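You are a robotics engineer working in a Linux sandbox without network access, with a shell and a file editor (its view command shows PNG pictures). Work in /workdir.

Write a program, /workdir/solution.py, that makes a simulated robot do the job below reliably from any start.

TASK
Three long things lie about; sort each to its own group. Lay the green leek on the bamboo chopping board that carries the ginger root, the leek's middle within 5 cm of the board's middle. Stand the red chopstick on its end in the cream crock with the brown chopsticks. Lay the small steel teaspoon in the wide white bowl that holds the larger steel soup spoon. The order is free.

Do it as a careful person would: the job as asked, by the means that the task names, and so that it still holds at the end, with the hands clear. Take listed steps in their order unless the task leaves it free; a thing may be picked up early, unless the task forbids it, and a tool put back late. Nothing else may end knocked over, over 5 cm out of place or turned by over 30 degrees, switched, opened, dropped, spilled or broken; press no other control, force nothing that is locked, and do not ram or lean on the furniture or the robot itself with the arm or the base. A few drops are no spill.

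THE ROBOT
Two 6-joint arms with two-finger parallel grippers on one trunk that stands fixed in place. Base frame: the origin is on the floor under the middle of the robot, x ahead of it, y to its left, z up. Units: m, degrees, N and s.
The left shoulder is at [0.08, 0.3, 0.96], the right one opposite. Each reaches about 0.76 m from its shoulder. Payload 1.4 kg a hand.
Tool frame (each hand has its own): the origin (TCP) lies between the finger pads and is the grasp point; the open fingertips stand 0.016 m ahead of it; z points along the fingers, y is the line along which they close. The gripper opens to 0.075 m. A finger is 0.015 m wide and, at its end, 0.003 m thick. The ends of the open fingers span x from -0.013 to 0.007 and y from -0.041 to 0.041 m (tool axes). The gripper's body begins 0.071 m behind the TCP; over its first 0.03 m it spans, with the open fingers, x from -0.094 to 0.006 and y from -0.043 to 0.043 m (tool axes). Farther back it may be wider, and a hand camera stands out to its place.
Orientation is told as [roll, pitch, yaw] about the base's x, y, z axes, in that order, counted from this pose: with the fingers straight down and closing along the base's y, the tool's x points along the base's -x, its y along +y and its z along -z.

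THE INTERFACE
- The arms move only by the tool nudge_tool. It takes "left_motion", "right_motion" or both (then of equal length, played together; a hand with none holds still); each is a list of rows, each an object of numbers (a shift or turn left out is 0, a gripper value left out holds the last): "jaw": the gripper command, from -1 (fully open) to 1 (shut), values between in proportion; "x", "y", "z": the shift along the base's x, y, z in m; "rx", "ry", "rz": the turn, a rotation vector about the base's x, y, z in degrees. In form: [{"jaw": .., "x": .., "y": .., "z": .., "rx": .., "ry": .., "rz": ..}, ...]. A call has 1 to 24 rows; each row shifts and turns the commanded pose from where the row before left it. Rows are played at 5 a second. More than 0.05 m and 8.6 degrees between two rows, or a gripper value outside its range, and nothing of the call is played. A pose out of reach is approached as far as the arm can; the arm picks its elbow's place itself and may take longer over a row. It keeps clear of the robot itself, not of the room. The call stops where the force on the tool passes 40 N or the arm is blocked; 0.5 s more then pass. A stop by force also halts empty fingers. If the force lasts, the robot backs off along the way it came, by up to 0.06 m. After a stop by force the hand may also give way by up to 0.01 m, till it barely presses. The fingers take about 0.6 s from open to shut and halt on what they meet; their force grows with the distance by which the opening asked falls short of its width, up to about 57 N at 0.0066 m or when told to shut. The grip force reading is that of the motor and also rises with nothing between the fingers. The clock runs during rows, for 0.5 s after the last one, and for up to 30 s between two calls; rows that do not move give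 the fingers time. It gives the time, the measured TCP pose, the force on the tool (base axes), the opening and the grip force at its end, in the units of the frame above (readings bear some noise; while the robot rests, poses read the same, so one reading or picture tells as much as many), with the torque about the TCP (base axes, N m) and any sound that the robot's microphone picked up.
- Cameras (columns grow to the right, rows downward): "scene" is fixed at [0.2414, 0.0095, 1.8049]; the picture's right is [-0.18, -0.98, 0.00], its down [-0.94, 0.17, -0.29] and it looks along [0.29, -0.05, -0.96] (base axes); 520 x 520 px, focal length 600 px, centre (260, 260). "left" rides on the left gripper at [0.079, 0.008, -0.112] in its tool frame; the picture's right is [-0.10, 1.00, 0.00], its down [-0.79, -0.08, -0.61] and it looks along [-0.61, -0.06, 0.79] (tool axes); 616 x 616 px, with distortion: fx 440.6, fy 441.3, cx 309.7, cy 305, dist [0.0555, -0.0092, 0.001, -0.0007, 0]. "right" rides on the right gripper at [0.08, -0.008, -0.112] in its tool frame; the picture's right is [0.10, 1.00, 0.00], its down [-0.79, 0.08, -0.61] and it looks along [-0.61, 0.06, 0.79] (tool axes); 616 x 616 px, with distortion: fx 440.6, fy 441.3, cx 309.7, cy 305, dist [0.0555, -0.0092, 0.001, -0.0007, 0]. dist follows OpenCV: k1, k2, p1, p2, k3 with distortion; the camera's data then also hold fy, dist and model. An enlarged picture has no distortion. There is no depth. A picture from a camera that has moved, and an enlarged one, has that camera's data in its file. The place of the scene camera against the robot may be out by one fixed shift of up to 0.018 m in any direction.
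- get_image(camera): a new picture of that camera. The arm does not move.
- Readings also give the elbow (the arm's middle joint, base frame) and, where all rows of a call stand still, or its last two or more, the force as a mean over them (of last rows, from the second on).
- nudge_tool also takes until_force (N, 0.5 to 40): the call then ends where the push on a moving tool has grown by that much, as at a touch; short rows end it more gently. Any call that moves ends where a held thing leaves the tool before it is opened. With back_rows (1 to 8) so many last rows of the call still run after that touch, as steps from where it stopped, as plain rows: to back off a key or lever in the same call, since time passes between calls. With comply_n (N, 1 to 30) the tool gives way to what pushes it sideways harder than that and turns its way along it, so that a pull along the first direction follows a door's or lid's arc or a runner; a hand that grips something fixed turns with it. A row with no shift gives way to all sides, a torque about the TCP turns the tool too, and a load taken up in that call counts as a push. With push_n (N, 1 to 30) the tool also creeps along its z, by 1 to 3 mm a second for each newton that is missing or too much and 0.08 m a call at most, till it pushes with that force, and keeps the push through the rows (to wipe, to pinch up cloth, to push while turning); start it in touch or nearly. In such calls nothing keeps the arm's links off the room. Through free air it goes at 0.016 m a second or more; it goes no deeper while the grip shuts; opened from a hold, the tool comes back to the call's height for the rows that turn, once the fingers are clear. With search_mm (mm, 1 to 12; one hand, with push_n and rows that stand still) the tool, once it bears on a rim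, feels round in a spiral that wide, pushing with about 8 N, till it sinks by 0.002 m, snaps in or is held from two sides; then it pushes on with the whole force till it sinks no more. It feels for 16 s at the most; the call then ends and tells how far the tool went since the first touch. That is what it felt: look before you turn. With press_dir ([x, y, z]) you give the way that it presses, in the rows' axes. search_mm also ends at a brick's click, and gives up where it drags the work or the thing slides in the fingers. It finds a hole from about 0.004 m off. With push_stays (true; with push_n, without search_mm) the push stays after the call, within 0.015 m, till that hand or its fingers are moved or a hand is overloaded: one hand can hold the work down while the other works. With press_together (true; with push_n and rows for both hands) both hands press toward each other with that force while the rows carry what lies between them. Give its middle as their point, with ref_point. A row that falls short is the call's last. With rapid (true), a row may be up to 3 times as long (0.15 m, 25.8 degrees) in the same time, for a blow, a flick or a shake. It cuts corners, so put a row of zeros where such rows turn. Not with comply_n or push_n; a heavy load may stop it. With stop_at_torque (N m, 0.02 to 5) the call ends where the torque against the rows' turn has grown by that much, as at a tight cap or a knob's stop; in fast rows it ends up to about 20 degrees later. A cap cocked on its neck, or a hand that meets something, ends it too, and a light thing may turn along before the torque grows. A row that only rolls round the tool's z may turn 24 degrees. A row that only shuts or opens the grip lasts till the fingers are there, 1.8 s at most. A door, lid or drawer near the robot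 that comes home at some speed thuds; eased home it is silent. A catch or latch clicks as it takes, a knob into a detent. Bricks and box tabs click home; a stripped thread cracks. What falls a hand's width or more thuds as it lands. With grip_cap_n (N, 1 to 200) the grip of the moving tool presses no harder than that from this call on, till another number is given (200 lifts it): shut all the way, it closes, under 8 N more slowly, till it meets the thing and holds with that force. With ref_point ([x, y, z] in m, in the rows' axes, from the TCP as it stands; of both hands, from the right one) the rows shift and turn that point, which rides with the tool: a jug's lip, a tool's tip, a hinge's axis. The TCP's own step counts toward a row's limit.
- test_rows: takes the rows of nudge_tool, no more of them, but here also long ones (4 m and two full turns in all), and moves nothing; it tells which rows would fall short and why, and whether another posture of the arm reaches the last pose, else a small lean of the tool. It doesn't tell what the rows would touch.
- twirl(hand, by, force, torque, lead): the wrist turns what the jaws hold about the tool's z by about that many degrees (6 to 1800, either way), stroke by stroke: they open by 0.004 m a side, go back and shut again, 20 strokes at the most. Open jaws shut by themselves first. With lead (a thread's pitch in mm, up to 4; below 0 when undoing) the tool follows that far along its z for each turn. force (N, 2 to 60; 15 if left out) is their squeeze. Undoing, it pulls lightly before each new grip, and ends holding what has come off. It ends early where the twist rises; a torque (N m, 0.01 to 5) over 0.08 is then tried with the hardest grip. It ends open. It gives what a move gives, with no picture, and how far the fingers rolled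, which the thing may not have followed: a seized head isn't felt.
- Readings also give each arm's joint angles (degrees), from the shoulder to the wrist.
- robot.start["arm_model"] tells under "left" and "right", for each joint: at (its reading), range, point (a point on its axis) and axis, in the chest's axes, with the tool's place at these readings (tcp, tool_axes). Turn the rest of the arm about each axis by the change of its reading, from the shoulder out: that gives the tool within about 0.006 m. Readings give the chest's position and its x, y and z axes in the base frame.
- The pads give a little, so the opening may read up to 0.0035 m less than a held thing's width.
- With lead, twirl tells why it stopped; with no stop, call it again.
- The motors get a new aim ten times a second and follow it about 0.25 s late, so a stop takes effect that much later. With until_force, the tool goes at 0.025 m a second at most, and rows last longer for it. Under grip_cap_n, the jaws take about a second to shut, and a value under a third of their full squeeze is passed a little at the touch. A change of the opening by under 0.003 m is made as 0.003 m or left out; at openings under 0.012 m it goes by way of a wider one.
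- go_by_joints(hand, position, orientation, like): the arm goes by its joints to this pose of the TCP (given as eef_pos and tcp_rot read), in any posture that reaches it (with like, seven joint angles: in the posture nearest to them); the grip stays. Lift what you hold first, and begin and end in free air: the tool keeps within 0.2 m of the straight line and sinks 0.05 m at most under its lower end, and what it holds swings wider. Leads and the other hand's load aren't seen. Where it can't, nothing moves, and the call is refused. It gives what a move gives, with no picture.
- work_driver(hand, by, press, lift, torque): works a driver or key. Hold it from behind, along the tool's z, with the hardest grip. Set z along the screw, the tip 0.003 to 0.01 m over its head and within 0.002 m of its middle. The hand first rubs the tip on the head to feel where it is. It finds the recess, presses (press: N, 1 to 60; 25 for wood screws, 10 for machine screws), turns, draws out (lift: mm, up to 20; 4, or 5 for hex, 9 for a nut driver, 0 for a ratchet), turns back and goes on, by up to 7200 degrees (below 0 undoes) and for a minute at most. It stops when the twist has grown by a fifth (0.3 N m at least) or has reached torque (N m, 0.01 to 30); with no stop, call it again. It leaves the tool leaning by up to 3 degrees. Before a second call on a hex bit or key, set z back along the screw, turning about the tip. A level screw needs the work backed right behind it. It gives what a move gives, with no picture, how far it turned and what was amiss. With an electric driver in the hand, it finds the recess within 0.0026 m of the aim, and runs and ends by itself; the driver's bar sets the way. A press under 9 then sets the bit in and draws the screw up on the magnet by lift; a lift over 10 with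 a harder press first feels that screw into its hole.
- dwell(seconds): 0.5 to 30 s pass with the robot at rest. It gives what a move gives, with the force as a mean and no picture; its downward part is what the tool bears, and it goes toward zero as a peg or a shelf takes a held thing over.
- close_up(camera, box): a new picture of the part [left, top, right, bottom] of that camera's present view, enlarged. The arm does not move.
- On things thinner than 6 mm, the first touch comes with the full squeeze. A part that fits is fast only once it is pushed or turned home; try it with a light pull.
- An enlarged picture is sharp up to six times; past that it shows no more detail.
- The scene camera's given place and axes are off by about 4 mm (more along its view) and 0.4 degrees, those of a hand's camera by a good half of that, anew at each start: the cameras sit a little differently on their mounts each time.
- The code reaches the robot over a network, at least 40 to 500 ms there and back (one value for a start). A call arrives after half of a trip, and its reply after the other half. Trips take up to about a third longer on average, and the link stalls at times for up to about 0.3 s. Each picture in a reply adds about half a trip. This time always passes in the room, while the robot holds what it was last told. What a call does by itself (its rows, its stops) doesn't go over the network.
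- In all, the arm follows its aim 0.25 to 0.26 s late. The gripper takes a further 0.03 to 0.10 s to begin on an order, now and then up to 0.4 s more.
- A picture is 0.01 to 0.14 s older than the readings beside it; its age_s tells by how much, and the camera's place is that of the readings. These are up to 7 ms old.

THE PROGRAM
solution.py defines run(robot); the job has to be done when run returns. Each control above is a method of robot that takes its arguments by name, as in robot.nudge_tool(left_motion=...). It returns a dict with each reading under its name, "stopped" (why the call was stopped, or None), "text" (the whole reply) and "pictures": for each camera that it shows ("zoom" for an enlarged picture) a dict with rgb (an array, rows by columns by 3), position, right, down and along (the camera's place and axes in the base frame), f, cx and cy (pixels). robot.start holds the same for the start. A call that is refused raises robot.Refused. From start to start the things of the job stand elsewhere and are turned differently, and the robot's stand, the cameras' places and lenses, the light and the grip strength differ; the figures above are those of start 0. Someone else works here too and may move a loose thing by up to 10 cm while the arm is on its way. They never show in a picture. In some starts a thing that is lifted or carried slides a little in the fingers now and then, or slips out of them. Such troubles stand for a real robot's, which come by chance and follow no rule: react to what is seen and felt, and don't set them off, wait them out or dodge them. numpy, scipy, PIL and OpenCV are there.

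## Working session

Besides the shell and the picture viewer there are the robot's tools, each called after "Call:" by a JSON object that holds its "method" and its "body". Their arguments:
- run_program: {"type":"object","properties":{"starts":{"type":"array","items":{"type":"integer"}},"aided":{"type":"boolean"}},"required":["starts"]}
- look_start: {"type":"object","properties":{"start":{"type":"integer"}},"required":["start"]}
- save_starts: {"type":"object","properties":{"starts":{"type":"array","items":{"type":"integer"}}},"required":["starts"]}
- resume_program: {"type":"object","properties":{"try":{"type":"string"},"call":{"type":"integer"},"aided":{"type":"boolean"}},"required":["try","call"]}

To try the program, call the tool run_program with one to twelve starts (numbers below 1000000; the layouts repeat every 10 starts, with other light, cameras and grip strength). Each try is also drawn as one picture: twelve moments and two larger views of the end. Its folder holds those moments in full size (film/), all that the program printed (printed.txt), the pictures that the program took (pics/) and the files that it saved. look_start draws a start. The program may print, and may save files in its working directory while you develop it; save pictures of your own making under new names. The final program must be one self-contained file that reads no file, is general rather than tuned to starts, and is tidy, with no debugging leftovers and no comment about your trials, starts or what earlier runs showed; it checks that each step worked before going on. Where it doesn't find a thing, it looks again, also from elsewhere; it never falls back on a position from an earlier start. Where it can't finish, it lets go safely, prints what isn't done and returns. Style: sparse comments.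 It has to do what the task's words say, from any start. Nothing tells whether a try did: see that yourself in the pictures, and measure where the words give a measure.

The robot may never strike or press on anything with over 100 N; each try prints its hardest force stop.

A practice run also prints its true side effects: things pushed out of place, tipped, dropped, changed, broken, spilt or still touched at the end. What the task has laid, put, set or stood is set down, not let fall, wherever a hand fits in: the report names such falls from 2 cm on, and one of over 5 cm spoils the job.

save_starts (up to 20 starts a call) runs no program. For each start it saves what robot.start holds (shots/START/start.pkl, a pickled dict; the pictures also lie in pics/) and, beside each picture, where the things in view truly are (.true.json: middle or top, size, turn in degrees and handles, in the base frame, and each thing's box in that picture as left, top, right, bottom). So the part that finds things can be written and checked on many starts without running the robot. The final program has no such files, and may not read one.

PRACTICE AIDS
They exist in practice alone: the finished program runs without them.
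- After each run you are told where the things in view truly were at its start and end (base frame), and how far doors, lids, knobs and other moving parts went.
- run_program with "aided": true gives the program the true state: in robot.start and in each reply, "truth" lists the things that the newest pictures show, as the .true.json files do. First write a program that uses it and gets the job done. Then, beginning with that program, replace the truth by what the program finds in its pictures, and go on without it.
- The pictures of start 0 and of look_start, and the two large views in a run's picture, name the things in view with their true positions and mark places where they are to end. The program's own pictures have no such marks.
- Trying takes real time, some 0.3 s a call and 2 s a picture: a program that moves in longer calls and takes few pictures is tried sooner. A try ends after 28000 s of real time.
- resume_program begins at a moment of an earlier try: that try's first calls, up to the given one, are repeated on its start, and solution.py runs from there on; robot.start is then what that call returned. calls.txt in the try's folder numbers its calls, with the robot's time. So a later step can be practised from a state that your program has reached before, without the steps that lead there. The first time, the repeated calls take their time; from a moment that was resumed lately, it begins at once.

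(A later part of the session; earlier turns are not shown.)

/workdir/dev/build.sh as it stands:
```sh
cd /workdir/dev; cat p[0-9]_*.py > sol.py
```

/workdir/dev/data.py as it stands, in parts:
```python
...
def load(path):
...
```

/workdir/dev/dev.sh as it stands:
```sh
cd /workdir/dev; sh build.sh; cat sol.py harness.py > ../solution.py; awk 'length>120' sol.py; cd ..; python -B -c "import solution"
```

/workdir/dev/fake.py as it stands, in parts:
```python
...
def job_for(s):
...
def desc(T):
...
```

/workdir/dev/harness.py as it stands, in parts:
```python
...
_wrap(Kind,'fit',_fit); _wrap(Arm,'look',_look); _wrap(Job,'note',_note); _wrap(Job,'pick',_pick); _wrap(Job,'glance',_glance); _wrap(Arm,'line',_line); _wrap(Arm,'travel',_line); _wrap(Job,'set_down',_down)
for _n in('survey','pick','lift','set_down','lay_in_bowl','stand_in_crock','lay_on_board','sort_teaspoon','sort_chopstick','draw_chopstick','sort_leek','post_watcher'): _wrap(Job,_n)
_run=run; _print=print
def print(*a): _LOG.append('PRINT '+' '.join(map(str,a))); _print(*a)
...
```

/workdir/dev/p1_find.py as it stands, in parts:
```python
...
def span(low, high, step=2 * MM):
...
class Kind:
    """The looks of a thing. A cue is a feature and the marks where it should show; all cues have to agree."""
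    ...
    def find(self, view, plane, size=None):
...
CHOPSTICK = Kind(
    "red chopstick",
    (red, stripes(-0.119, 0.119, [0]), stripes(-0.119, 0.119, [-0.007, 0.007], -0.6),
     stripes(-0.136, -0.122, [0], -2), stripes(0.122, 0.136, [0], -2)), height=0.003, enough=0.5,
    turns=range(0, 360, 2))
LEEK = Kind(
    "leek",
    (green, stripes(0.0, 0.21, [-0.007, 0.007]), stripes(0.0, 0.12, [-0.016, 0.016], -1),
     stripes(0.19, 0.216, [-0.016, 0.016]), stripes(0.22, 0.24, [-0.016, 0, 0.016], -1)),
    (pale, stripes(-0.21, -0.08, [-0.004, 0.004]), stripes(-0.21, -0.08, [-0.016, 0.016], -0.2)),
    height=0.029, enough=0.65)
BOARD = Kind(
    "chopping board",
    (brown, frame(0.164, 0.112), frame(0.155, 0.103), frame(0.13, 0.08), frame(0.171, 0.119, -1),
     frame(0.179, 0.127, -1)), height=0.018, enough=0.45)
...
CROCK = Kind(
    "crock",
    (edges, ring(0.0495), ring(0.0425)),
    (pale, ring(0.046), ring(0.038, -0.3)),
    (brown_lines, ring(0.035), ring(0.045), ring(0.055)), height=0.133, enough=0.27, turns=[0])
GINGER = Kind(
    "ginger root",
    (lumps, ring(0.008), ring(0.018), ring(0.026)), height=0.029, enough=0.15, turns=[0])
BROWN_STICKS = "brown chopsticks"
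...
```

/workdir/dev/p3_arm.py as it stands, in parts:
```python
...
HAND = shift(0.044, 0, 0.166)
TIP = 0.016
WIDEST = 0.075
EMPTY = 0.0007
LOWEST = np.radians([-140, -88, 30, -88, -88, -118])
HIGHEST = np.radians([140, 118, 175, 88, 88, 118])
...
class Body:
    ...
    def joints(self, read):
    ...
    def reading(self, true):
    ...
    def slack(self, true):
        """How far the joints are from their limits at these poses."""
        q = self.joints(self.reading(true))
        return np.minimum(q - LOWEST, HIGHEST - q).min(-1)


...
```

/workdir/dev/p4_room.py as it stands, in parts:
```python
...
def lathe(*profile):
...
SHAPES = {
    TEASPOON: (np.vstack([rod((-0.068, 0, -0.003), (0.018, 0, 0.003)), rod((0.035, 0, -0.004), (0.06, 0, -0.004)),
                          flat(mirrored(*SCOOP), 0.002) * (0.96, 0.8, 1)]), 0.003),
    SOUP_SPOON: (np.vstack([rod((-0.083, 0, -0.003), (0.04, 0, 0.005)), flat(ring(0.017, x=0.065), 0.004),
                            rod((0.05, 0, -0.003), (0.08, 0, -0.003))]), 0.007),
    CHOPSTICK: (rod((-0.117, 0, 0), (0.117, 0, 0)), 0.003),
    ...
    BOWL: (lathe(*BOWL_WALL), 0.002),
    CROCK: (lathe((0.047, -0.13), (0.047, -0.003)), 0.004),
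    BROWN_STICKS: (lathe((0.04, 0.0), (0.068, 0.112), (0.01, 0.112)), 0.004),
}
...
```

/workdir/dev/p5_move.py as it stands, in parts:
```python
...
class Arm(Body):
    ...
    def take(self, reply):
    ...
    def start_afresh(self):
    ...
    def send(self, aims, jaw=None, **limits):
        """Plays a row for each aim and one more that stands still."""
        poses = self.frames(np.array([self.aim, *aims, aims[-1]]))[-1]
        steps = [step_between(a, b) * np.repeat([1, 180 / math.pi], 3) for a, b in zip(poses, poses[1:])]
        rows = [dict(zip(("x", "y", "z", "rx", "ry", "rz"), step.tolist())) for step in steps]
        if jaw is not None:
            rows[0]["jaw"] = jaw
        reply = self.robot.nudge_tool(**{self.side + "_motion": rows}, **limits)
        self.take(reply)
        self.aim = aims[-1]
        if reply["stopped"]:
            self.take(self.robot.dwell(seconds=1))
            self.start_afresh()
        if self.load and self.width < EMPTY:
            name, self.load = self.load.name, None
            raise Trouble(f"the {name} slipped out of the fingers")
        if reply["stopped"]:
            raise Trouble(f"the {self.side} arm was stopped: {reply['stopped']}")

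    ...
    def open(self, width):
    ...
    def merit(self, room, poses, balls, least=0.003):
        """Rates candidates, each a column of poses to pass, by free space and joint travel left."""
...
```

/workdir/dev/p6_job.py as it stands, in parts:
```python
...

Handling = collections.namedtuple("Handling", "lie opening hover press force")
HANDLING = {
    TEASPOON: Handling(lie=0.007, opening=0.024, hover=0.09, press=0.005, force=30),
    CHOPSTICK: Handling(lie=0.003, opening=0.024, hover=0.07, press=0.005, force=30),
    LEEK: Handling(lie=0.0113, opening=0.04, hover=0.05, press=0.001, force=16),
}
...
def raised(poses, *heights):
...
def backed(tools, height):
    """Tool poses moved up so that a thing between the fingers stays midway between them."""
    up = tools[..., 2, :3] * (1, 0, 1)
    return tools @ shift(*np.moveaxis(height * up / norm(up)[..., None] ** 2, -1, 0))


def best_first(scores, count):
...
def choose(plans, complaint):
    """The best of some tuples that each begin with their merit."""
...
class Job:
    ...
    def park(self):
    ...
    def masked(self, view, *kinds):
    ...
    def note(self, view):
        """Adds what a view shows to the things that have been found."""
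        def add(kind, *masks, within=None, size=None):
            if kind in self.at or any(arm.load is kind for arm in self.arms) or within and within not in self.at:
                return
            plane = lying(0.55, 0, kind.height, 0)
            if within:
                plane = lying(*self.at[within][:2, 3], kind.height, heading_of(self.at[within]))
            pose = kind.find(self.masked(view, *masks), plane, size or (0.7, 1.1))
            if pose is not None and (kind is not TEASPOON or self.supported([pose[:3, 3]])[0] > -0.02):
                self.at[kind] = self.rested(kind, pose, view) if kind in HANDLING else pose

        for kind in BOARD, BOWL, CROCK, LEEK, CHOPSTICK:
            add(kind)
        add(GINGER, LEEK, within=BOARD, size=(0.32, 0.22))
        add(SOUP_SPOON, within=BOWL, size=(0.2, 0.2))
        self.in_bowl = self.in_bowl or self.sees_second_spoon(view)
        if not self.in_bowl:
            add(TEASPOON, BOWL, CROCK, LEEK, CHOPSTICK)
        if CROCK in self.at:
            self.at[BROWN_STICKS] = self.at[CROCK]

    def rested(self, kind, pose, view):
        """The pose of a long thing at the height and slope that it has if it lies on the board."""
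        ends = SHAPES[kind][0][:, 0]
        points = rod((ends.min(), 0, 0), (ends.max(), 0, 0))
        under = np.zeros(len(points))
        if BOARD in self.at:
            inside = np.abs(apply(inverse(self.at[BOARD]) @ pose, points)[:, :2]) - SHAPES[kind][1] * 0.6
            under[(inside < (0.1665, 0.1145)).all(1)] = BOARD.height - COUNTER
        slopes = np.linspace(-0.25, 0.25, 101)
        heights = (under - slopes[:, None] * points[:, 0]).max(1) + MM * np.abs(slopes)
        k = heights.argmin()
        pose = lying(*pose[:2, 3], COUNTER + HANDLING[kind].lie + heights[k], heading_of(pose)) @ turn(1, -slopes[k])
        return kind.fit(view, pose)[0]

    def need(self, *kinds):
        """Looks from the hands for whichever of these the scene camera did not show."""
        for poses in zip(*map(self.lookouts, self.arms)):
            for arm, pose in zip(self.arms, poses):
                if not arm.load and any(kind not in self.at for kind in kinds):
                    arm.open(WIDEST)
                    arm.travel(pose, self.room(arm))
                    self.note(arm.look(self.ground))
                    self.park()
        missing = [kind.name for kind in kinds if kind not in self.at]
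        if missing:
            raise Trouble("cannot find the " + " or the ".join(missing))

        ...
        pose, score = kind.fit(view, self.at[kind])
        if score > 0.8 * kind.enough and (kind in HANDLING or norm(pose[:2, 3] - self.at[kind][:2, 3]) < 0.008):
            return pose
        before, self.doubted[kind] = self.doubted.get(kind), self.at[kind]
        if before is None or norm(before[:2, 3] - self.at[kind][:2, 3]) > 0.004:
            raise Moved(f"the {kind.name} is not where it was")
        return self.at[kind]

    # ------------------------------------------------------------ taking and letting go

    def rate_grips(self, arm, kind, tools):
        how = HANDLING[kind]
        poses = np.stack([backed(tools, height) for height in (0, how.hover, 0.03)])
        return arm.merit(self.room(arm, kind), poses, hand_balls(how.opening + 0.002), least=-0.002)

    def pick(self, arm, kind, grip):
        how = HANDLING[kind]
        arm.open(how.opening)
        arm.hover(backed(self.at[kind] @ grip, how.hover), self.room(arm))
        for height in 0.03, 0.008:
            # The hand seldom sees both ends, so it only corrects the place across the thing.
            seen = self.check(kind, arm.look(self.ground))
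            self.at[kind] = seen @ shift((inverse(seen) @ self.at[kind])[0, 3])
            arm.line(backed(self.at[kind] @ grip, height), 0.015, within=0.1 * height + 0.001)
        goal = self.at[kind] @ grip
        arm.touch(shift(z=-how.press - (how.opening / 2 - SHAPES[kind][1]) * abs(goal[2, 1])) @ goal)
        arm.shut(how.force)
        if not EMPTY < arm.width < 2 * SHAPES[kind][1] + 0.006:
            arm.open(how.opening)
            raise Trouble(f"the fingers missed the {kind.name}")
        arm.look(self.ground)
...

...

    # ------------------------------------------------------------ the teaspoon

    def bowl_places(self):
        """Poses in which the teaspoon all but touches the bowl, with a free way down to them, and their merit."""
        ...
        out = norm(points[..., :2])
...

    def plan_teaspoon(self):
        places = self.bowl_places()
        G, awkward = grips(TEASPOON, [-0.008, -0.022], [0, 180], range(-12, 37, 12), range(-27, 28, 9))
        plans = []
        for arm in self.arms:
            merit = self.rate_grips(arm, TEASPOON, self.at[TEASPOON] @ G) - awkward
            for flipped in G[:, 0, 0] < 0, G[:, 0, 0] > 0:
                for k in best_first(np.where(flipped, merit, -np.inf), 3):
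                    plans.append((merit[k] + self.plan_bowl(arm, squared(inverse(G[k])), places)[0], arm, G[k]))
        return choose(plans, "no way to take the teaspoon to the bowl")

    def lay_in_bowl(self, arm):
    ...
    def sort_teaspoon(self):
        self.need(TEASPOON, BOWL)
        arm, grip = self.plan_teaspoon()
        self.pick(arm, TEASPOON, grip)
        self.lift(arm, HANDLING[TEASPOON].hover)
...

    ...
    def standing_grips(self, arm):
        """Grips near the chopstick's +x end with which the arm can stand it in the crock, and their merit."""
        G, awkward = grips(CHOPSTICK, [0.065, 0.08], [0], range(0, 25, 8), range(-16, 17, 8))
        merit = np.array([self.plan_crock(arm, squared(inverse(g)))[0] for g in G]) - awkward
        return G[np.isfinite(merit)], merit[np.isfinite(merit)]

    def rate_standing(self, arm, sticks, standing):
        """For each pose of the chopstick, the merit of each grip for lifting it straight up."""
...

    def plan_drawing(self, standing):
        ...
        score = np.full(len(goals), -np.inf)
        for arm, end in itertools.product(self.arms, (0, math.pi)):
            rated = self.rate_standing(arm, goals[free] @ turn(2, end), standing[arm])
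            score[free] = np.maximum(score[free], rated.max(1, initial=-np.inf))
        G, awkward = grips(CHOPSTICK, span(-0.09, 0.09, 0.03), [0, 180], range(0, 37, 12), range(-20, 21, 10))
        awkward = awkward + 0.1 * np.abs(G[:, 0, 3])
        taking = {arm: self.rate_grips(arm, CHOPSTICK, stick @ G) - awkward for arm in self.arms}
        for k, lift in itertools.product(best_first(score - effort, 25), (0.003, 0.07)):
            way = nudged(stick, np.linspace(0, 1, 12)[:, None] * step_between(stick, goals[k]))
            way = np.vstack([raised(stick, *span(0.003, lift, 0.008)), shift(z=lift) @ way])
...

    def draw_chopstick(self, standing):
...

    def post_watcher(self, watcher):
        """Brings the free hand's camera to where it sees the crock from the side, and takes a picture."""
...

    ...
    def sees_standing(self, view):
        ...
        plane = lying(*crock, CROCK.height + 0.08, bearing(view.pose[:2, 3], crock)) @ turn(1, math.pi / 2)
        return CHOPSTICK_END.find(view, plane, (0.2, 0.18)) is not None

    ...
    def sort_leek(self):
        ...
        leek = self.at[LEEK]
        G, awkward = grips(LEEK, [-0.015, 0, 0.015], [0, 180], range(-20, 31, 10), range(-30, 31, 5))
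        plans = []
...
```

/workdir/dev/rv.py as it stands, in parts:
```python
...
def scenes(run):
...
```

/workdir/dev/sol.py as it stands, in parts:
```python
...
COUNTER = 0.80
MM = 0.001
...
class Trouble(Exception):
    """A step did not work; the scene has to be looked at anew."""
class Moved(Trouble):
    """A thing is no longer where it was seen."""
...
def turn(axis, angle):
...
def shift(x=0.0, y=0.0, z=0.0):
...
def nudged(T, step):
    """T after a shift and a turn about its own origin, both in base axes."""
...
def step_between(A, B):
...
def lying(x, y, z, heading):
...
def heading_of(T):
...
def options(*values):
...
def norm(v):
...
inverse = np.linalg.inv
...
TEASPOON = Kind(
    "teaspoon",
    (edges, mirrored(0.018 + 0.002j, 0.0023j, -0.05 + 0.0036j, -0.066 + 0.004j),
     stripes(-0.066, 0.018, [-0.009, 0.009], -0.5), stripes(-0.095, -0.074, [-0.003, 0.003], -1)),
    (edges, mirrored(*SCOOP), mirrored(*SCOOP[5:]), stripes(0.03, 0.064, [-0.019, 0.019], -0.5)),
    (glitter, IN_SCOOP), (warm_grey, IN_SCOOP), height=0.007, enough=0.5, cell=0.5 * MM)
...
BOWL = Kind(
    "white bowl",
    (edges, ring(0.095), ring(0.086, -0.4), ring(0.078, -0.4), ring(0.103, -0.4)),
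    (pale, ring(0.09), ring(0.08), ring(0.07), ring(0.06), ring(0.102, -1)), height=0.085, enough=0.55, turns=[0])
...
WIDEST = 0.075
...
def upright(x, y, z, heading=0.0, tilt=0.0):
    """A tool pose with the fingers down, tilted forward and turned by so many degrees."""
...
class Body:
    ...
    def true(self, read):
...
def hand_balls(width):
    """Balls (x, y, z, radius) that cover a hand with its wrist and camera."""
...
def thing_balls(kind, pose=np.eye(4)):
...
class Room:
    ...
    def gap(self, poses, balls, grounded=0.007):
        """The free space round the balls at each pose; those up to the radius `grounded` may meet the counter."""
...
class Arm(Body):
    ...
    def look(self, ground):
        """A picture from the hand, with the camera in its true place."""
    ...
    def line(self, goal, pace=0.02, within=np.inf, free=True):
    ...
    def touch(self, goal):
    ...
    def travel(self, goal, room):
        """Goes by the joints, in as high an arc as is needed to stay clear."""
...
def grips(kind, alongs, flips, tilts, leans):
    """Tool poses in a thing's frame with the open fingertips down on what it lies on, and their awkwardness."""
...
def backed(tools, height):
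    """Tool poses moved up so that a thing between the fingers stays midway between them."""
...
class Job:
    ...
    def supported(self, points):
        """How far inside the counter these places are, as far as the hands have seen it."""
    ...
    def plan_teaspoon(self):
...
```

```bash
cd /workdir/dev && python - <<'E'
def sub(f,old,new):
    s=open(f).read(); assert s.count(old)==1,(f,old); open(f,'w').write(s.replace(old,new))
sub('p3_arm.py','''        """How far the joints are from their limits at these poses."""
        q = self.joints(self.reading(true))
        return np.minimum(q - LOWEST, HIGHEST - q).min(-1)
''','''        """How far the joints are from their limits at these poses; none is left with the wrist at the trunk."""
        read = self.reading(true)
        q, wrist = self.joints(read), (read @ inverse(HAND))[..., :3, 3]
        return np.minimum(q - LOWEST, HIGHEST - q).min(-1) * (wrist[..., 0] > TRUNK)
''')
sub('p3_arm.py',"TIP = 0.016\n","TRUNK = 0.267\nTIP = 0.016\n")
sub('p5_move.py','''        if reply["stopped"]:
            self.take(self.robot.dwell(seconds=1))
            self.start_afresh()
''','''        if reply["stopped"] or "out of reach" in reply["text"]:
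            self.start_afresh()
        if reply["stopped"]:
            self.take(self.robot.dwell(seconds=1))
''')
E
sh build.sh; nproc; cat > tmoved.py <<'E'
from fake import *
import multiprocessing as mp
def sample(j,kind,rng,base):
    room=j.room(j.arms[0],kind)
    while True:
        r,a,t=rng.uniform(0.04,0.1),rng.uniform(0,6.283),rng.uniform(-0.25,0.25)
        P=shift(r*math.cos(a),r*math.sin(a))@base@turn(2,t)
        pts=thing_balls(kind,P)
        if room.gap(P[None],thing_balls(kind))[0]>0.004 and j.supported(pts[[0,len(pts)//2,-1],:3]).min()>-0.02 and j.supported([P[:3,3]])[0]>0.02: return P
def one(a):
    s,k=a; j=job_for(s); rng=np.random.default_rng(s*100+k)
    P=j.at[TEASPOON]=sample(j,TEASPOON,rng,j.at[TEASPOON])
    rel=P[:2,3]-j.at[BOWL][:2,3]
    try:
        arm,g=j.plan_teaspoon(); gap=j.room(arm,TEASPOON).gap(P@g,hand_balls(0.024))
        out='direct %s gap %.3f %s'%(arm.side,gap,desc(P@g).split(']')[1])
    except Trouble:
        G,awk=grips(TEASPOON,[-0.06,-0.045,-0.025,-0.005,0.01],[0,180],range(-24,45,8),range(-32,33,8))
        best=[]
        for arm in j.arms:
            for name,poses in (('up',np.stack([backed(P@G,h) for h in(0,0.09,0.03)])),('ax',np.stack([P@G@shift(z=-h) for h in(0,0.09,0.03)]))):
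                m=arm.merit(j.room(arm,TEASPOON),poses,hand_balls(0.026),least=0.0)-awk
                i=m.argmax()
                if np.isfinite(m[i]): best.append((m[i],'%s %s along %.3f gap %.3f %s'%(name,arm.side,G[i,0,3],j.room(arm,TEASPOON).gap(P@G[i],hand_balls(0.024)),desc(P@G[i]).split(']')[1])))
        out='EXT '+max(best)[1] if best else 'NONE'
    return s,k,'r %.3f rel(%.3f %.3f) h%.0f x%.2f'%(norm(rel),*rel,math.degrees(heading_of(P)),P[0,3]),out
if __name__=='__main__':
    for s in range(10): job_for(s)
    with mp.Pool(4) as p: R=p.map(one,[(s,k) for s in range(10) for k in range(12)])
    print(collections.Counter(r[3].split()[0] for r in R))
    for r in R:
        if not r[3].startswith('direct') or float(r[3].split()[3])<0.003: print(*r)
E
time OMP_NUM_THREADS=1 python tmoved.py
```

```text
2
note 11.8s
note 11.3s
note 10.1s
note 9.7s
note 9.4s
note 9.1s
Counter({'direct': 105, 'EXT': 11, 'NONE': 4})
0 7 r 0.126 rel(0.068 0.106) h-146 x0.54 EXT up left along 0.010 gap 0.013  head 34 tilt 0 lean -32
0 9 r 0.069 rel(-0.012 0.068) h-142 x0.46 EXT up left along -0.060 gap 0.019  head 38 tilt -0 lean -32
1 3 r 0.101 rel(0.034 0.095) h-3 x0.46 direct right gap 0.001  head 15 tilt 32 lean -32
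1 11 r 0.089 rel(-0.014 0.087) h-3 x0.41 direct right gap 0.001  head 15 tilt 32 lean -32
2 1 r 0.086 rel(-0.038 0.077) h17 x0.44 EXT up left along -0.064 gap 0.019  head -159 tilt -15 lean 17
2 3 r 0.088 rel(0.041 0.078) h8 x0.52 NONE
2 4 r 0.082 rel(0.020 0.080) h20 x0.50 NONE
2 8 r 0.075 rel(-0.047 0.058) h8 x0.43 EXT ax left along -0.062 gap 0.016  head -171 tilt -8 lean 8
2 10 r 0.081 rel(-0.041 0.070) h14 x0.44 EXT ax left along -0.062 gap 0.015  head -164 tilt -8 lean 16
2 11 r 0.087 rel(-0.041 0.076) h7 x0.44 direct right gap 0.001  head 25 tilt 32 lean -32
3 1 r 0.093 rel(0.032 0.088) h28 x0.51 EXT up left along 0.010 gap 0.011  head 28 tilt 0 lean -32
3 4 r 0.109 rel(0.019 0.108) h18 x0.50 direct right gap -0.000  head 29 tilt 21 lean -29
3 8 r 0.065 rel(-0.026 0.059) h29 x0.46 EXT up left along -0.062 gap 0.002  head -147 tilt -7 lean 32
4 1 r 0.101 rel(0.011 0.100) h15 x0.43 direct right gap 0.001  head 20 tilt 11 lean -28
5 0 r 0.085 rel(0.025 0.082) h-172 x0.45 EXT ax right along -0.058 gap 0.001  head 9 tilt 8 lean -8
5 1 r 0.105 rel(-0.084 0.064) h-178 x0.34 direct right gap 0.000  head 20 tilt 32 lean -32
5 5 r 0.071 rel(-0.046 0.053) h170 x0.38 NONE
7 3 r 0.060 rel(-0.010 0.059) h-180 x0.42 NONE
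7 4 r 0.082 rel(0.021 0.079) h-175 x0.45 EXT ax right along -0.058 gap 0.003  head 7 tilt 8 lean -16
8 3 r 0.089 rel(-0.039 0.079) h153 x0.37 EXT ax right along 0.014 gap 0.011  head 158 tilt -15 lean 17
8 7 r 0.085 rel(-0.028 0.080) h161 x0.38 EXT ax right along 0.015 gap 0.008  head 167 tilt -15 lean 25
9 1 r 0.136 rel(0.083 0.107) h-9 x0.57 direct right gap 0.002  head 3 tilt 34 lean -22
9 10 r 0.086 rel(-0.009 0.085) h-18 x0.47 direct right gap 0.001  head -0 tilt 32 lean -32
9 11 r 0.085 rel(-0.033 0.079) h-7 x0.45 direct right gap 0.001  head 12 tilt 32 lean -32
real	2m46.167s
user	4m10.878s
sys	0m14.647s
```

```bash
cd /workdir/dev && cp p6_job.py old/p6_job_010.py && python - <<'E'
def sub(f,old,new):
    s=open(f).read(); assert s.count(old)==1,(f,old); open(f,'w').write(s.replace(old,new))
J='p6_job.py'
sub('p1_find.py',"height=0.133, enough=0.27","height=0.13, enough=0.27")
sub('p4_room.py',"CROCK: (lathe((0.047, -0.13), (0.047, -0.003)), 0.004)","CROCK: (lathe((0.047, -0.127), (0.047, -0.001)), 0.004)")
sub('p4_room.py',"(0.068, 0.112), (0.01, 0.112)","(0.068, 0.115), (0.01, 0.115)")
sub(J,'''    """Tool poses moved up so that a thing between the fingers stays midway between them."""
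    up = tools[..., 2, :3] * (1, 0, 1)
''','''    """Tool poses moved up so that a thing stays midway between the fingers and their flat side sweeps nothing."""
    up = np.minimum(tools[..., 2, :3] * (1, 0, 1), 0)
''')
sub(J,'''            if pose is not None and (kind is not TEASPOON or self.supported([pose[:3, 3]])[0] > -0.02):
                self.at[kind] = self.rested(kind, pose, view) if kind in HANDLING else pose

        for kind in BOARD, BOWL, CROCK, LEEK, CHOPSTICK:
            add(kind)
        add(GINGER, LEEK, within=BOARD, size=(0.32, 0.22))
''','''            if pose is not None and (kind is not TEASPOON or self.supported([pose[:3, 3]])[0] > -0.008):
                self.at[kind] = pose

        known = set(self.at)
        for kind in BOWL, CROCK, LEEK:
            add(kind)
        if CROCK in self.at:
            self.at[BROWN_STICKS] = self.at[CROCK]
        add(BOARD, LEEK)
        add(CHOPSTICK, BOWL, CROCK, BROWN_STICKS)
        add(GINGER, LEEK, within=BOARD, size=(0.32, 0.22))
''')
sub(J,'''        if CROCK in self.at:
            self.at[BROWN_STICKS] = self.at[CROCK]

    def rested(self, kind, pose, view):
        """The pose of a long thing at the height and slope that it has if it lies on the board."""
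        ends = SHAPES[kind][0][:, 0]
''','''        for kind in set(HANDLING) & set(self.at) - known:
            self.at[kind] = kind.fit(self.masked(view, BOWL), self.rested(kind))[0]

    def rested(self, kind):
        """The pose of a long thing at the height and slope that it has if it lies on the board."""
        pose, ends = self.at[kind], SHAPES[kind][0][:, 0]
''')
sub(J,'''        pose = lying(*pose[:2, 3], COUNTER + HANDLING[kind].lie + heights[k], heading_of(pose)) @ turn(1, -slopes[k])
        return kind.fit(view, pose)[0]
''','''        return lying(*pose[:2, 3], COUNTER + HANDLING[kind].lie + heights[k], heading_of(pose)) @ turn(1, -slopes[k])
''')
s=open(J).read()
a=s.index("    def need(self"); b=s.index("    # ------------------------------------------------------------ taking and letting go")
s=s[:a]+'''    def search_posts(self):
        """Arms and poses to look from: first under the bowl's rim, then over the whole counter."""
        for heading in (-80, -40, -120, 45, 90) if BOWL in self.at else ():
            post = lying(*self.at[BOWL][:2, 3], 0.94, math.radians(heading)) @ upright(-0.15, 0, 0, tilt=23)
            merits = [arm.merit(self.room(arm), post[None, None], hand_balls(WIDEST))[0] for arm in self.arms]
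            for k in best_first(np.where([not arm.load for arm in self.arms], merits, -np.inf), 1):
                yield self.arms[k], post
        for posts in zip(*map(self.lookouts, self.arms)):
            yield from ((arm, post) for arm, post in zip(self.arms, posts) if not arm.load)

    def need(self, *kinds):
        """Looks from the hands for whichever of these the scene camera did not show."""
        posts = self.search_posts()
        while missing := [kind.name for kind in kinds if kind not in self.at]:
            arm, post = next(posts, (None, None))
            if arm is None:
                raise Trouble("cannot find the " + " or the ".join(missing))
            arm.open(WIDEST)
            arm.travel(post, self.room(arm))
            self.note(arm.look(self.ground))
            self.park()

    def check(self, kind, view):
        """Makes sure that a thing is still there, unless a new survey has already settled that doubt."""
        pose, score = kind.fit(self.masked(view, BOWL) if kind in HANDLING else view, self.at[kind])
        if score > 0.8 * kind.enough and (kind in HANDLING or norm(pose[:2, 3] - self.at[kind][:2, 3]) < 0.0078):
            return pose
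        before, self.doubted[kind] = self.doubted.get(kind), self.at[kind]
        if before is None or norm(before[:2, 3] - self.at[kind][:2, 3]) > 0.004:
            raise Moved(f"the {kind.name} is not where it was")
        return self.at[kind]

'''+s[b:]
# drawing, for any thin thing
a=s.index("    def rate_standing(self"); b=s.index("    def post_watcher(self")
s=s[:a]+s[b:]
s=s.replace('''    def pick(self, arm, kind, grip):
''','''    def rate_lifting(self, arm, kind, poses, G):
        """For each pose of a thing, the merit of each grip for lifting it straight up."""
        rated = self.rate_grips(arm, kind, (poses[:, None] @ G).reshape(-1, 4, 4))
        above = self.room(arm, kind).gap(raised(poses, *span(0.012, 0.09, 0.013)), thing_balls(kind))
        return np.where(above.min(0)[:, None] > 0.006, rated.reshape(len(poses), len(G)), -np.inf)

    def pick(self, arm, kind, grip):
''')
s=s.replace('''    # ------------------------------------------------------------ the teaspoon
''','''    # ------------------------------------------------------------ drawing a thing out from under another

    def drawing_goals(self, kind, wanted):
        """Places on the counter, best first, where an arm can lift a thing with one of the grips wanted for it."""
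        along, across, swing = options(span(-0.2, 0.2, 0.02), span(-0.06, 0.06, 0.03), np.radians([-40, 0, 40]))
        goals = lying(*self.at[kind][:2, 3], kind.height, heading_of(self.at[kind])) @ lying(along, across, 0, swing)
        margin = self.supported(goals[:, :3, 3])
        effort = 0.02 * np.abs(along) + 0.1 * np.abs(across) + 0.01 * np.abs(swing) - 0.15 * np.minimum(margin, 0.085)
        free = (margin > 0.05) & (self.room(self.arms[0], kind).gap(goals, thing_balls(kind)) > 0.012)
        score = np.full(len(goals), -np.inf)
        for arm, (G, merit) in wanted.items():
            rated = self.rate_lifting(arm, kind, goals[free], G) + merit
            score[free] = np.maximum(score[free], rated.max(1, initial=-np.inf))
        return goals[best_first(score - effort, 40)]

    def plan_drawing(self, kind, wanted):
        start, balls = self.at[kind], thing_balls(kind)
        G, awkward = grips(kind, span(*HANDLING[kind].stem, 0.014), [0, 180], range(-24, 41, 8), range(-32, 33, 8))
        taking = {arm: self.rate_grips(arm, kind, start @ G) - awkward - 0.1 * np.abs(G[:, 0, 3]) for arm in self.arms}
        for goal, lift in itertools.product(self.drawing_goals(kind, wanted), (0.003, 0.07)):
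            way = nudged(start, np.linspace(0, 1, 12)[:, None] * step_between(start, goal))
            way = np.vstack([raised(start, *span(0.003, lift, 0.008)), shift(z=lift) @ way])
            plans = []
            for arm in self.arms:
                room, k = self.room(arm, kind), best_first(taking[arm], 60)
                gaps = room.gap(way, balls)
                if k and gaps.min() > min(0.002, gaps[0] - MM):
                    merit = arm.merit(room, way[:, None] @ G[k], hand_balls(0.008), least=-0.002)
                    merit = merit + taking[arm][k] + self.rate_grips(arm, kind, goal @ G[k])
                    plans += [(merit[i], arm, G[k[i]], goal, lift) for i in best_first(merit, 1)]
            if plans:
                break
        else:
            plans = []
        return choose(plans, f"no way to take the {kind.name}")

    def draw(self, kind, wanted):
        arm, grip, goal, lift = self.plan_drawing(kind, wanted)
        self.pick(arm, kind, grip)
        tool = goal @ grip
        arm.line(shift(z=lift) @ arm.pose, 0.01, free=False)
        arm.way_back = None
        arm.line(shift(z=lift) @ tool, 0.012, free=False)
        arm.way_back = backed(tool, HANDLING[kind].hover)
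        arm.touch(shift(z=-0.004) @ tool)
        arm.open(HANDLING[kind].opening)

    # ------------------------------------------------------------ the teaspoon
''')
s=s.replace('''            if plans:
                break
        else:
            plans = []
        return choose(plans, f"no way to take the {kind.name}")
''','''            if plans:
                return max(plans, key=lambda plan: plan[0])[1:]
        raise Trouble(f"no way to take the {kind.name}")
''')
open(J,'w').write(s)
sub(J,'"lie opening hover press force")','"lie stem opening hover press force")')
sub(J,"Handling(lie=0.007, opening","Handling(lie=0.007, stem=(-0.06, 0.01), opening")
sub(J,"Handling(lie=0.003, opening","Handling(lie=0.003, stem=(-0.098, 0.098), opening")
sub(J,"Handling(lie=0.0113, opening","Handling(lie=0.0113, stem=(-0.015, 0.015), opening")
sub(J,"grips(LEEK, [-0.015, 0, 0.015],","grips(LEEK, span(*HANDLING[LEEK].stem, 0.015),")
sub(J,'''    def plan_teaspoon(self):
        places = self.bowl_places()
        G, awkward = grips(TEASPOON, [-0.008, -0.022], [0, 180], range(-12, 37, 12), range(-27, 28, 9))
        plans = []
        for arm in self.arms:
            merit = self.rate_grips(arm, TEASPOON, self.at[TEASPOON] @ G) - awkward
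''','''    def plan_teaspoon(self):
        places = self.bowl_places()
        G, awkward = grips(TEASPOON, [-0.008, -0.022], [0, 180], range(-12, 37, 12), range(-18, 19, 9))
        plans = []
        for arm in self.arms:
            merit = self.rate_lifting(arm, TEASPOON, self.at[TEASPOON][None], G)[0] - awkward
''')
sub(J,'''        return choose(plans, "no way to take the teaspoon to the bowl")
''','''        return [plan for plan in plans if np.isfinite(plan[0])]
''')
sub(J,'''        arm, grip = self.plan_teaspoon()
''','''        plans = self.plan_teaspoon()
        if not plans:
            G, awkward = grips(TEASPOON, [-0.015], [0, 180], [0, 12], [0])
            return self.draw(TEASPOON, {arm: (G, -awkward) for arm in self.arms})
        arm, grip = choose(plans, "no way to take the teaspoon to the bowl")
''')
sub(J,'''        """Grips near the chopstick's +x end with which the arm can stand it in the crock, and their merit."""
''','''        """Grips near either end of the chopstick with which the arm can stand it in the crock, and their merit."""
''')
sub(J,'''        return G[np.isfinite(merit)], merit[np.isfinite(merit)]
''','''        G, merit = G[np.isfinite(merit)], merit[np.isfinite(merit)]
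        return np.vstack([G, turn(2, math.pi) @ G]), np.r_[merit, merit]
''')
sub(J,'''        for arm, end in itertools.product(self.arms, (0, math.pi)):
            stick = self.at[CHOPSTICK] @ turn(2, end)
            rated = self.rate_standing(arm, stick[None], standing[arm])[0]
            plans += [(rated[k], arm, stick, standing[arm][0][k]) for k in best_first(rated, 1)]
        if not plans:
            return self.draw_chopstick(standing)
        arm, self.at[CHOPSTICK], grip = choose(plans, "no way to take the red chopstick")
''','''        for arm, (G, merit) in standing.items():
            rated = self.rate_lifting(arm, CHOPSTICK, self.at[CHOPSTICK][None], G)[0] + merit
            plans += [(rated[k], arm, G[k]) for k in best_first(rated, 1)]
        if not plans:
            return self.draw(CHOPSTICK, standing)
        arm, grip = choose(plans, "no way to take the red chopstick")
        # From here on the held end is the chopstick's +x end.
        end = turn(2, math.pi * (grip[0, 3] < 0))
        self.at[CHOPSTICK], grip = self.at[CHOPSTICK] @ end, end @ grip
''')
sub(J,"CHOPSTICK_END.find(view, plane, (0.2, 0.18))","CHOPSTICK_END.find(view, plane, (0.2, 0.24))")
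sub('harness.py',"'draw_chopstick'","'draw','need'")
E
sh dev.sh; python --version
cat > tnote.py <<'E'
from fake import *
import json,glob,rv
def truth(s):
    T=json.load(open(glob.glob(f'/workdir/shots/{s}/pics/*scene*.true.json')[0])); T=T if isinstance(T,list) else T.get('things',T)
    return {t['name']:np.array(t.get('centre',t.get('top'))) for t in T if t.get('tilt')!=78 and ('centre' in t or 'top' in t)}
old=Kind.fit; S={}
def fit(self,view,plane,size=None):
    r=old(self,view,plane,size)
    if size: S[self.name]=r[1]
    return r
Kind.fit=fit
for run in sys.argv[1:]:
    s=int(run.split('start')[1].split(':')[0]); k=int(run.split(':')[1]) if ':' in run else 0
    v=rv.scenes(run.split(':')[0])[k][1]; j=job_for(s%10); j.at={}; j.arms[0].counter=[]; S.clear(); j.note(v); T=truth(s%10)
    off=j.at[BOWL][:2,3]-T['noodle bowl'][:2]
    print(run,' '.join('%s %.2f %s'%(K.name[-5:],S.get(K.name,0),np.round((j.at[K][:2,3]-T[n][:2]-off)*1e3).astype(int) if K in j.at and n in T else '-') for K,n in((BOARD,'bamboo chopping board'),(LEEK,'leek'),(CHOPSTICK,'bamboo chopstick'),(CROCK,'crock'),(TEASPOON,'teaspoon'))),j.in_bowl,flush=True)
E
(OMP_NUM_THREADS=1 python tnote.py 010_start{15,16,17,18,19,20,21} 009_start{1,2,3,5,6} > /tmp/n1.txt & OMP_NUM_THREADS=1 python tnote.py 010_start{22,23,24,25,26,24:-1} 009_start{8,9,10,11,13,14} > /tmp/n2.txt; wait); cat /tmp/n1.txt /tmp/n2.txt
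```

```text
Python 3.13.15
010_start15 board 0.89 [-2  2] leek 0.99 [-1  3] stick 0.81 [-1  0] crock 0.44 [1 1] spoon 0.74 [0 1] False
010_start16 board 0.90 [-1  4] leek 0.96 [-1  3] stick 0.79 [0 1] crock 0.40 - spoon 0.65 [-1  1] False
010_start17 board 0.77 [-5  2] leek 0.98 [-4  5] stick 0.80 [-2  2] crock 0.39 - spoon 0.68 [-3  2] False
010_start18 board 0.90 [-1  0] leek 0.98 [0 2] stick 0.81 [0 0] crock 0.41 [2 0] spoon 0.61 [-1  2] False
010_start19 board 0.90 [-4  4] leek 0.99 [-2  4] stick 0.80 [-1  1] crock 0.44 - spoon 0.69 [1 2] False
010_start20 board 0.90 [-5  7] leek 0.98 [-2  5] stick 0.79 [-2  2] crock 0.40 - spoon 0.62 [-3  1] False
010_start21 board 0.89 [0 4] leek 0.97 [0 5] stick 0.79 [0 1] crock 0.39 [4 1] spoon 0.61 [1 1] False
009_start1 board 0.86 [-4  6] leek 0.99 [-3  5] stick 0.77 [-1  2] crock 0.39 [2 3] spoon 0.71 [-1  2] False
009_start2 board 0.89 [-2  2] leek 0.99 [-1  4] stick 0.80 [1 1] crock 0.42 - spoon 0.62 [-2  1] False
009_start3 board 0.90 [-3  9] leek 0.97 [-1  5] stick 0.78 [-2  3] crock 0.38 [4 3] spoon 0.69 [-1  2] False
009_start5 board 0.89 [-3  5] leek 0.98 [-3  6] stick 0.80 [-2  2] crock 0.40 [1 4] spoon 0.76 [-2  2] False
009_start6 board 0.89 [-2  5] leek 0.98 [0 4] stick 0.81 [0 1] crock 0.42 - spoon 0.62 [2 2] False
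010_start22 board 0.89 [0 3] leek 0.97 [-3  4] stick 0.79 [0 1] crock 0.39 - spoon 0.73 [0 1] False
010_start23 board 0.89 [-3  2] leek 0.97 [-6  1] stick 0.80 [-1 -1] crock 0.42 [-2  0] spoon 0.58 [-1  0] False
010_start24 board 0.89 [0 4] leek 0.99 [1 4] stick 0.77 [-1  1] crock 0.37 [2 1] spoon 0.75 [-1  1] False
010_start25 board 0.86 [-2  5] leek 0.99 [1 1] stick 0.80 [-1  1] crock 0.43 [2 1] spoon 0.68 [0 2] False
010_start26 board 0.89 [-3  2] leek 0.98 [-4  5] stick 0.80 [0 1] crock 0.38 - spoon 0.65 [0 2] False
010_start24:-1 board 1.00 [2 4] leek 0.99 [-103   67] stick 0.13 - crock 0.37 [2 1] spoon 0.00 - True
009_start8 board 0.89 [-2  2] leek 0.97 [-2  4] stick 0.81 [-1  1] crock 0.38 [1 2] spoon 0.71 [-1  1] False
009_start9 board 0.89 [-1  5] leek 1.00 [1 4] stick 0.81 [1 2] crock 0.42 - spoon 0.62 [1 1] False
009_start10 board 0.89 [-6  6] leek 0.99 [-4  7] stick 0.80 [-2  3] crock 0.44 - spoon 0.70 [0 3] False
009_start11 board 0.89 [-3  5] leek 0.98 [-2  4] stick 0.79 [0 1] crock 0.39 [1 2] spoon 0.70 [3 2] False
009_start13 board 0.90 [-2  7] leek 0.99 [-2  3] stick 0.79 [-1  1] crock 0.40 [2 2] spoon 0.62 [-1  1] False
009_start14 board 0.89 [-3  5] leek 0.99 [-1  6] stick 0.80 [-2  2] crock 0.39 [1 4] spoon 0.85 [-2  2] False
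```

```bash
cd /workdir/dev && rm /tmp/at?.pkl; cat > tmoved2.py <<'E'
from fake import *
from tmoved import sample
import multiprocessing as mp
class Got(Exception): pass
def plan(j,kind):
    def pick(arm,kind,g): raise Got(arm,g)
    j.pick=pick; j.post_watcher=lambda w:None; info={}
    def pd(k,w):
        r=Job.plan_drawing(j,k,w); info['goal']=r[2]; info['lift']=r[3]; return r
    j.plan_drawing=pd; out=''
    for n in range(2):
        info.clear(); t=time.time()
        try: {TEASPOON:j.sort_teaspoon,CHOPSTICK:j.sort_chopstick,LEEK:j.sort_leek}[kind]()
        except Trouble as e: return out+'NONE '+str(e)
        except Got as e:
            arm,g=e.args; P=j.at[kind]
            out+='%s %s al%.0f gap%.0f%s %.0fs '%('DRAW' if info else 'direct',arm.side[0],g[0,3]*1e3,j.room(arm,kind).gap(P@g,hand_balls(HANDLING[kind].opening))*1e3,desc(P@g).split(']')[1].replace('head ','h').replace('tilt ','t').replace('lean ','l'),time.time()-t)
            if not info: return out
            d=inverse(P)@info['goal']; out+='by(%.0f %.0f %.0f) lift%.0f | '%(*d[:2,3]*1e3,math.degrees(heading_of(d)),info['lift']*1e3); j.at[kind]=info['goal']
    return out
def one(a):
    name,s,k=a; kind={'T':TEASPOON,'C':CHOPSTICK,'L':LEEK}[name]; j=job_for(s); rng=np.random.default_rng(s*100+k)
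    if kind is not TEASPOON: j.at.pop(TEASPOON)
    if kind is LEEK: j.at.pop(CHOPSTICK)
    if k>=0: j.at[kind]=sample(j,kind,rng,j.at[kind])
    P=j.at[kind]; rel=P[:2,3]-j.at[BOWL][:2,3]
    return name,s,k,'rel(%.0f %.0f) h%.0f x%.2f'%(*rel*1e3,math.degrees(heading_of(P)),P[0,3]),plan(j,kind)
if __name__=='__main__':
    with mp.Pool(2) as p:
        p.map(int,[]); 
        for r in p.imap(one,eval(sys.argv[1])): print(*r,flush=True)
E
(for s in 0 1 2 3 4; do OMP_NUM_THREADS=1 python -c "from fake import *; job_for($s)"; done & for s in 5 6 7 8 9; do OMP_NUM_THREADS=1 python -c "from fake import *; job_for($s)"; done; wait) >/dev/null
OMP_NUM_THREADS=1 python tmoved2.py "[(n,s,-1) for n in 'TC' for s in range(10)]+[('T',*a) for a in [(0,7),(0,9),(1,3),(1,11),(2,1),(2,3),(2,4),(2,8),(2,11),(3,1),(3,4),(3,8),(4,1),(5,0),(5,1),(5,5),(7,3),(7,4),(8,3),(8,7),(9,1),(9,10)]]"
```

```text
multiprocessing.pool.RemoteTraceback: 
"""
Traceback (most recent call last):
  File "/workdir/dev/tmoved2.py", line 22, in one
    name,s,k=a; kind={'T':TEASPOON,'C':CHOPSTICK,'L':LEEK}[name]; j=job_for(s); rng=np.random.default_rng(s*100+k)
                                                                                    ~~~~~~~~~~~~~~~~~~~~~^^^^^^^^^
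  File "numpy/random/_generator.pyx", line 5082, in numpy.random._generator.default_rng
  File "numpy/random/_pcg64.pyx", line 123, in numpy.random._pcg64.PCG64.__init__
  File "numpy/random/bit_generator.pyx", line 535, in numpy.random.bit_generator.BitGenerator.__init__
  File "numpy/random/bit_generator.pyx", line 315, in numpy.random.bit_generator.SeedSequence.__init__
  File "numpy/random/bit_generator.pyx", line 389, in numpy.random.bit_generator.SeedSequence.get_assembled_entropy
  File "numpy/random/bit_generator.pyx", line 140, in numpy.random.bit_generator._coerce_to_uint32_array
  File "numpy/random/bit_generator.pyx", line 70, in numpy.random.bit_generator._int_to_uint32_array
ValueError: expected non-negative integer
"""

The above exception was the direct cause of the following exception:

Traceback (most recent call last):
  File "/workdir/dev/tmoved2.py", line 31, in <module>
    for r in p.imap(one,eval(sys.argv[1])): print(*r,flush=True)
             ~~~~~~^^^^^^^^^^^^^^^^^^^^^^^
ValueError: expected non-negative integer
```

```bash
cd /workdir/dev && sed -i 's/default_rng(s\*100+k)/default_rng(abs(s*100+k))/' tmoved2.py && OMP_NUM_THREADS=1 python tmoved2.py "[(n,s,-1) for n in 'TC' for s in range(10)]+[('T',*a) for a in [(0,7),(0,9),(1,3),(1,11),(2,1),(2,3),(2,4),(2,8),(2,11),(3,1),(3,4),(3,8),(4,1),(5,0),(5,1),(5,5),(7,3),(7,4),(8,3),(8,7),(9,1),(9,10)]]"
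```

```text
T 0 -1 rel(6 153) h-154 x0.48 direct r al-5 gap27 h28 t12 l-9 2s 
T 1 -1 rel(-23 166) h8 x0.40 direct r al-24 gap26 h8 t12 l0 2s 
T 2 -1 rel(-7 147) h16 x0.47 direct r al-25 gap15 h18 t12 l-9 1s 
T 3 -1 rel(-40 151) h21 x0.44 direct r al-25 gap27 h23 t12 l-9 1s 
T 4 -1 rel(-66 148) h12 x0.35 direct r al-22 gap28 h12 t0 l-9 2s 
T 5 -1 rel(-20 141) h-176 x0.40 direct r al-19 gap14 h6 t12 l-9 2s 
T 6 -1 rel(-58 166) h-9 x0.36 direct r al-24 gap24 h-9 t12 l0 1s 
T 7 -1 rel(-22 126) h180 x0.41 direct r al-19 gap13 h4 t11 l-18 2s 
T 8 -1 rel(-79 144) h163 x0.33 direct r al-8 gap28 h163 t-0 l9 3s 
T 9 -1 rel(6 139) h-5 x0.49 direct r al-25 gap15 h-3 t12 l-9 1s 
C 0 -1 rel(75 212) h0 x0.55 DRAW r al-33 gap23 h-2 t16 l8 1s by(-140 0 0) lift3 | direct r al78 gap23 h-1 t8 l8 1s 
C 1 -1 rel(74 212) h-180 x0.50 DRAW l al4 gap20 h0 t16 l-0 1s by(120 0 -0) lift3 | direct l al78 gap20 h0 t8 l0 0s 
C 2 -1 rel(76 211) h0 x0.56 DRAW r al-7 gap21 h-4 t24 l9 1s by(-140 0 0) lift3 | direct r al63 gap21 h-1 t8 l8 1s 
C 3 -1 rel(74 213) h0 x0.56 DRAW l al-60 gap22 h0 t16 l-0 1s by(-140 0 -0) lift3 | direct l al78 gap19 h1 t8 l-8 0s 
C 4 -1 rel(76 209) h180 x0.49 DRAW r al33 gap14 h-2 t16 l8 1s by(120 0 0) lift3 | direct r al78 gap12 h-1 t8 l8 0s 
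C 5 -1 rel(73 212) h1 x0.50 DRAW r al-5 gap22 h-2 t16 l8 2s by(-120 -0 0) lift3 | direct r al65 gap23 h1 t0 l8 0s 
C 6 -1 rel(75 211) h0 x0.50 DRAW r al-5 gap22 h-2 t16 l8 1s by(-120 0 0) lift3 | direct r al65 gap22 h-0 t-0 l8 0s 
C 7 -1 rel(73 212) h1 x0.50 DRAW r al-5 gap23 h-2 t16 l8 1s by(-120 0 0) lift3 | direct r al65 gap23 h1 t0 l8 0s 
C 8 -1 rel(74 211) h0 x0.48 DRAW r al-5 gap22 h-2 t16 l8 1s by(-100 -0 0) lift3 | direct l al78 gap18 h0 t8 l0 0s 
C 9 -1 rel(76 211) h0 x0.56 DRAW r al-7 gap23 h-3 t24 l9 1s by(-140 0 0) lift3 | direct r al63 gap23 h-1 t8 l8 0s 
T 0 7 rel(68 106) h-146 x0.54 DRAW l al10 gap13 h34 t0 l-32 1s by(20 -60 0) lift3 | direct r al-5 gap26 h38 t11 l-18 1s 
T 0 9 rel(-12 68) h-142 x0.46 DRAW l al-60 gap19 h38 t-0 l-32 1s by(-40 -60 -0) lift3 | direct r al-8 gap26 h38 t-0 l-9 2s 
T 1 3 rel(34 95) h-3 x0.46 DRAW l al-6 gap10 h1 t7 l-32 1s by(-80 60 -0) lift3 | direct r al-25 gap28 h-1 t12 l-9 2s 
T 1 11 rel(-14 87) h-3 x0.41 DRAW l al-68 gap12 h10 t20 l-34 1s by(-40 60 0) lift3 | direct r al-25 gap27 h-1 t12 l-9 2s 
T 2 1 rel(-38 77) h17 x0.44 DRAW l al-62 gap20 h-160 t-7 l24 1s by(80 60 0) lift3 | direct r al-25 gap22 h19 t12 l-9 1s 
T 2 3 rel(41 78) h8 x0.52 NONE no way to take the teaspoon
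T 2 4 rel(20 80) h20 x0.50 NONE no way to take the teaspoon
T 2 8 rel(-47 58) h8 x0.43 NONE no way to take the teaspoon
T 2 11 rel(-41 76) h7 x0.44 DRAW l al-73 gap20 h25 t36 l-30 1s by(40 60 -40) lift3 | direct r al-10 gap24 h147 t-12 l0 2s 
T 3 1 rel(32 88) h28 x0.51 DRAW l al5 gap-2 h36 t14 l-33 1s by(-0 60 -40) lift3 | direct r al-28 gap22 h-8 t24 l-10 1s 
T 3 4 rel(19 108) h18 x0.50 DRAW l al8 gap11 h21 t7 l-24 1s by(-0 60 -0) lift3 | direct r al-24 gap15 h18 t12 l0 1s 
T 3 8 rel(-26 59) h29 x0.46 NONE no way to take the teaspoon
T 4 1 rel(11 100) h15 x0.43 DRAW l al8 gap11 h19 t7 l-32 1s by(-0 60 0) lift3 | direct r al-11 gap27 h17 t12 l-9 2s 
T 5 0 rel(25 82) h-172 x0.45 DRAW l al-41 gap10 h17 t14 l-33 1s by(-20 -60 0) lift3 | direct r al-5 gap22 h10 t12 l-9 2s 
T 5 1 rel(-84 64) h-178 x0.34 DRAW l al7 gap3 h20 t27 l-36 1s by(-160 -60 -0) lift3 | direct r al-6 gap9 h2 t12 l-0 2s 
T 5 5 rel(-46 53) h170 x0.38 NONE no way to take the teaspoon
T 7 3 rel(-10 59) h180 x0.42 NONE no way to take the teaspoon
T 7 4 rel(21 79) h-175 x0.45 DRAW l al-41 gap6 h14 t14 l-33 1s by(40 -60 40) lift3 | direct r al-22 gap20 h45 t0 l0 2s 
T 8 3 rel(-39 79) h153 x0.37 DRAW l al24 gap5 h-3 t33 l-39 1s by(40 -60 0) lift3 | direct r al-8 gap20 h153 t-0 l0 3s 
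T 8 7 rel(-28 80) h161 x0.38 DRAW l al24 gap4 h5 t33 l-39 1s by(60 -60 -0) lift3 | direct r al-8 gap28 h161 t0 l9 3s 
T 9 1 rel(83 107) h-9 x0.57 direct r al-32 gap2 h3 t34 l-22 1s 
T 9 10 rel(-9 85) h-18 x0.47 DRAW l al-73 gap20 h0 t36 l-30 1s by(-80 60 0) lift3 | direct r al-25 gap23 h164 t-12 l9 2s 
```

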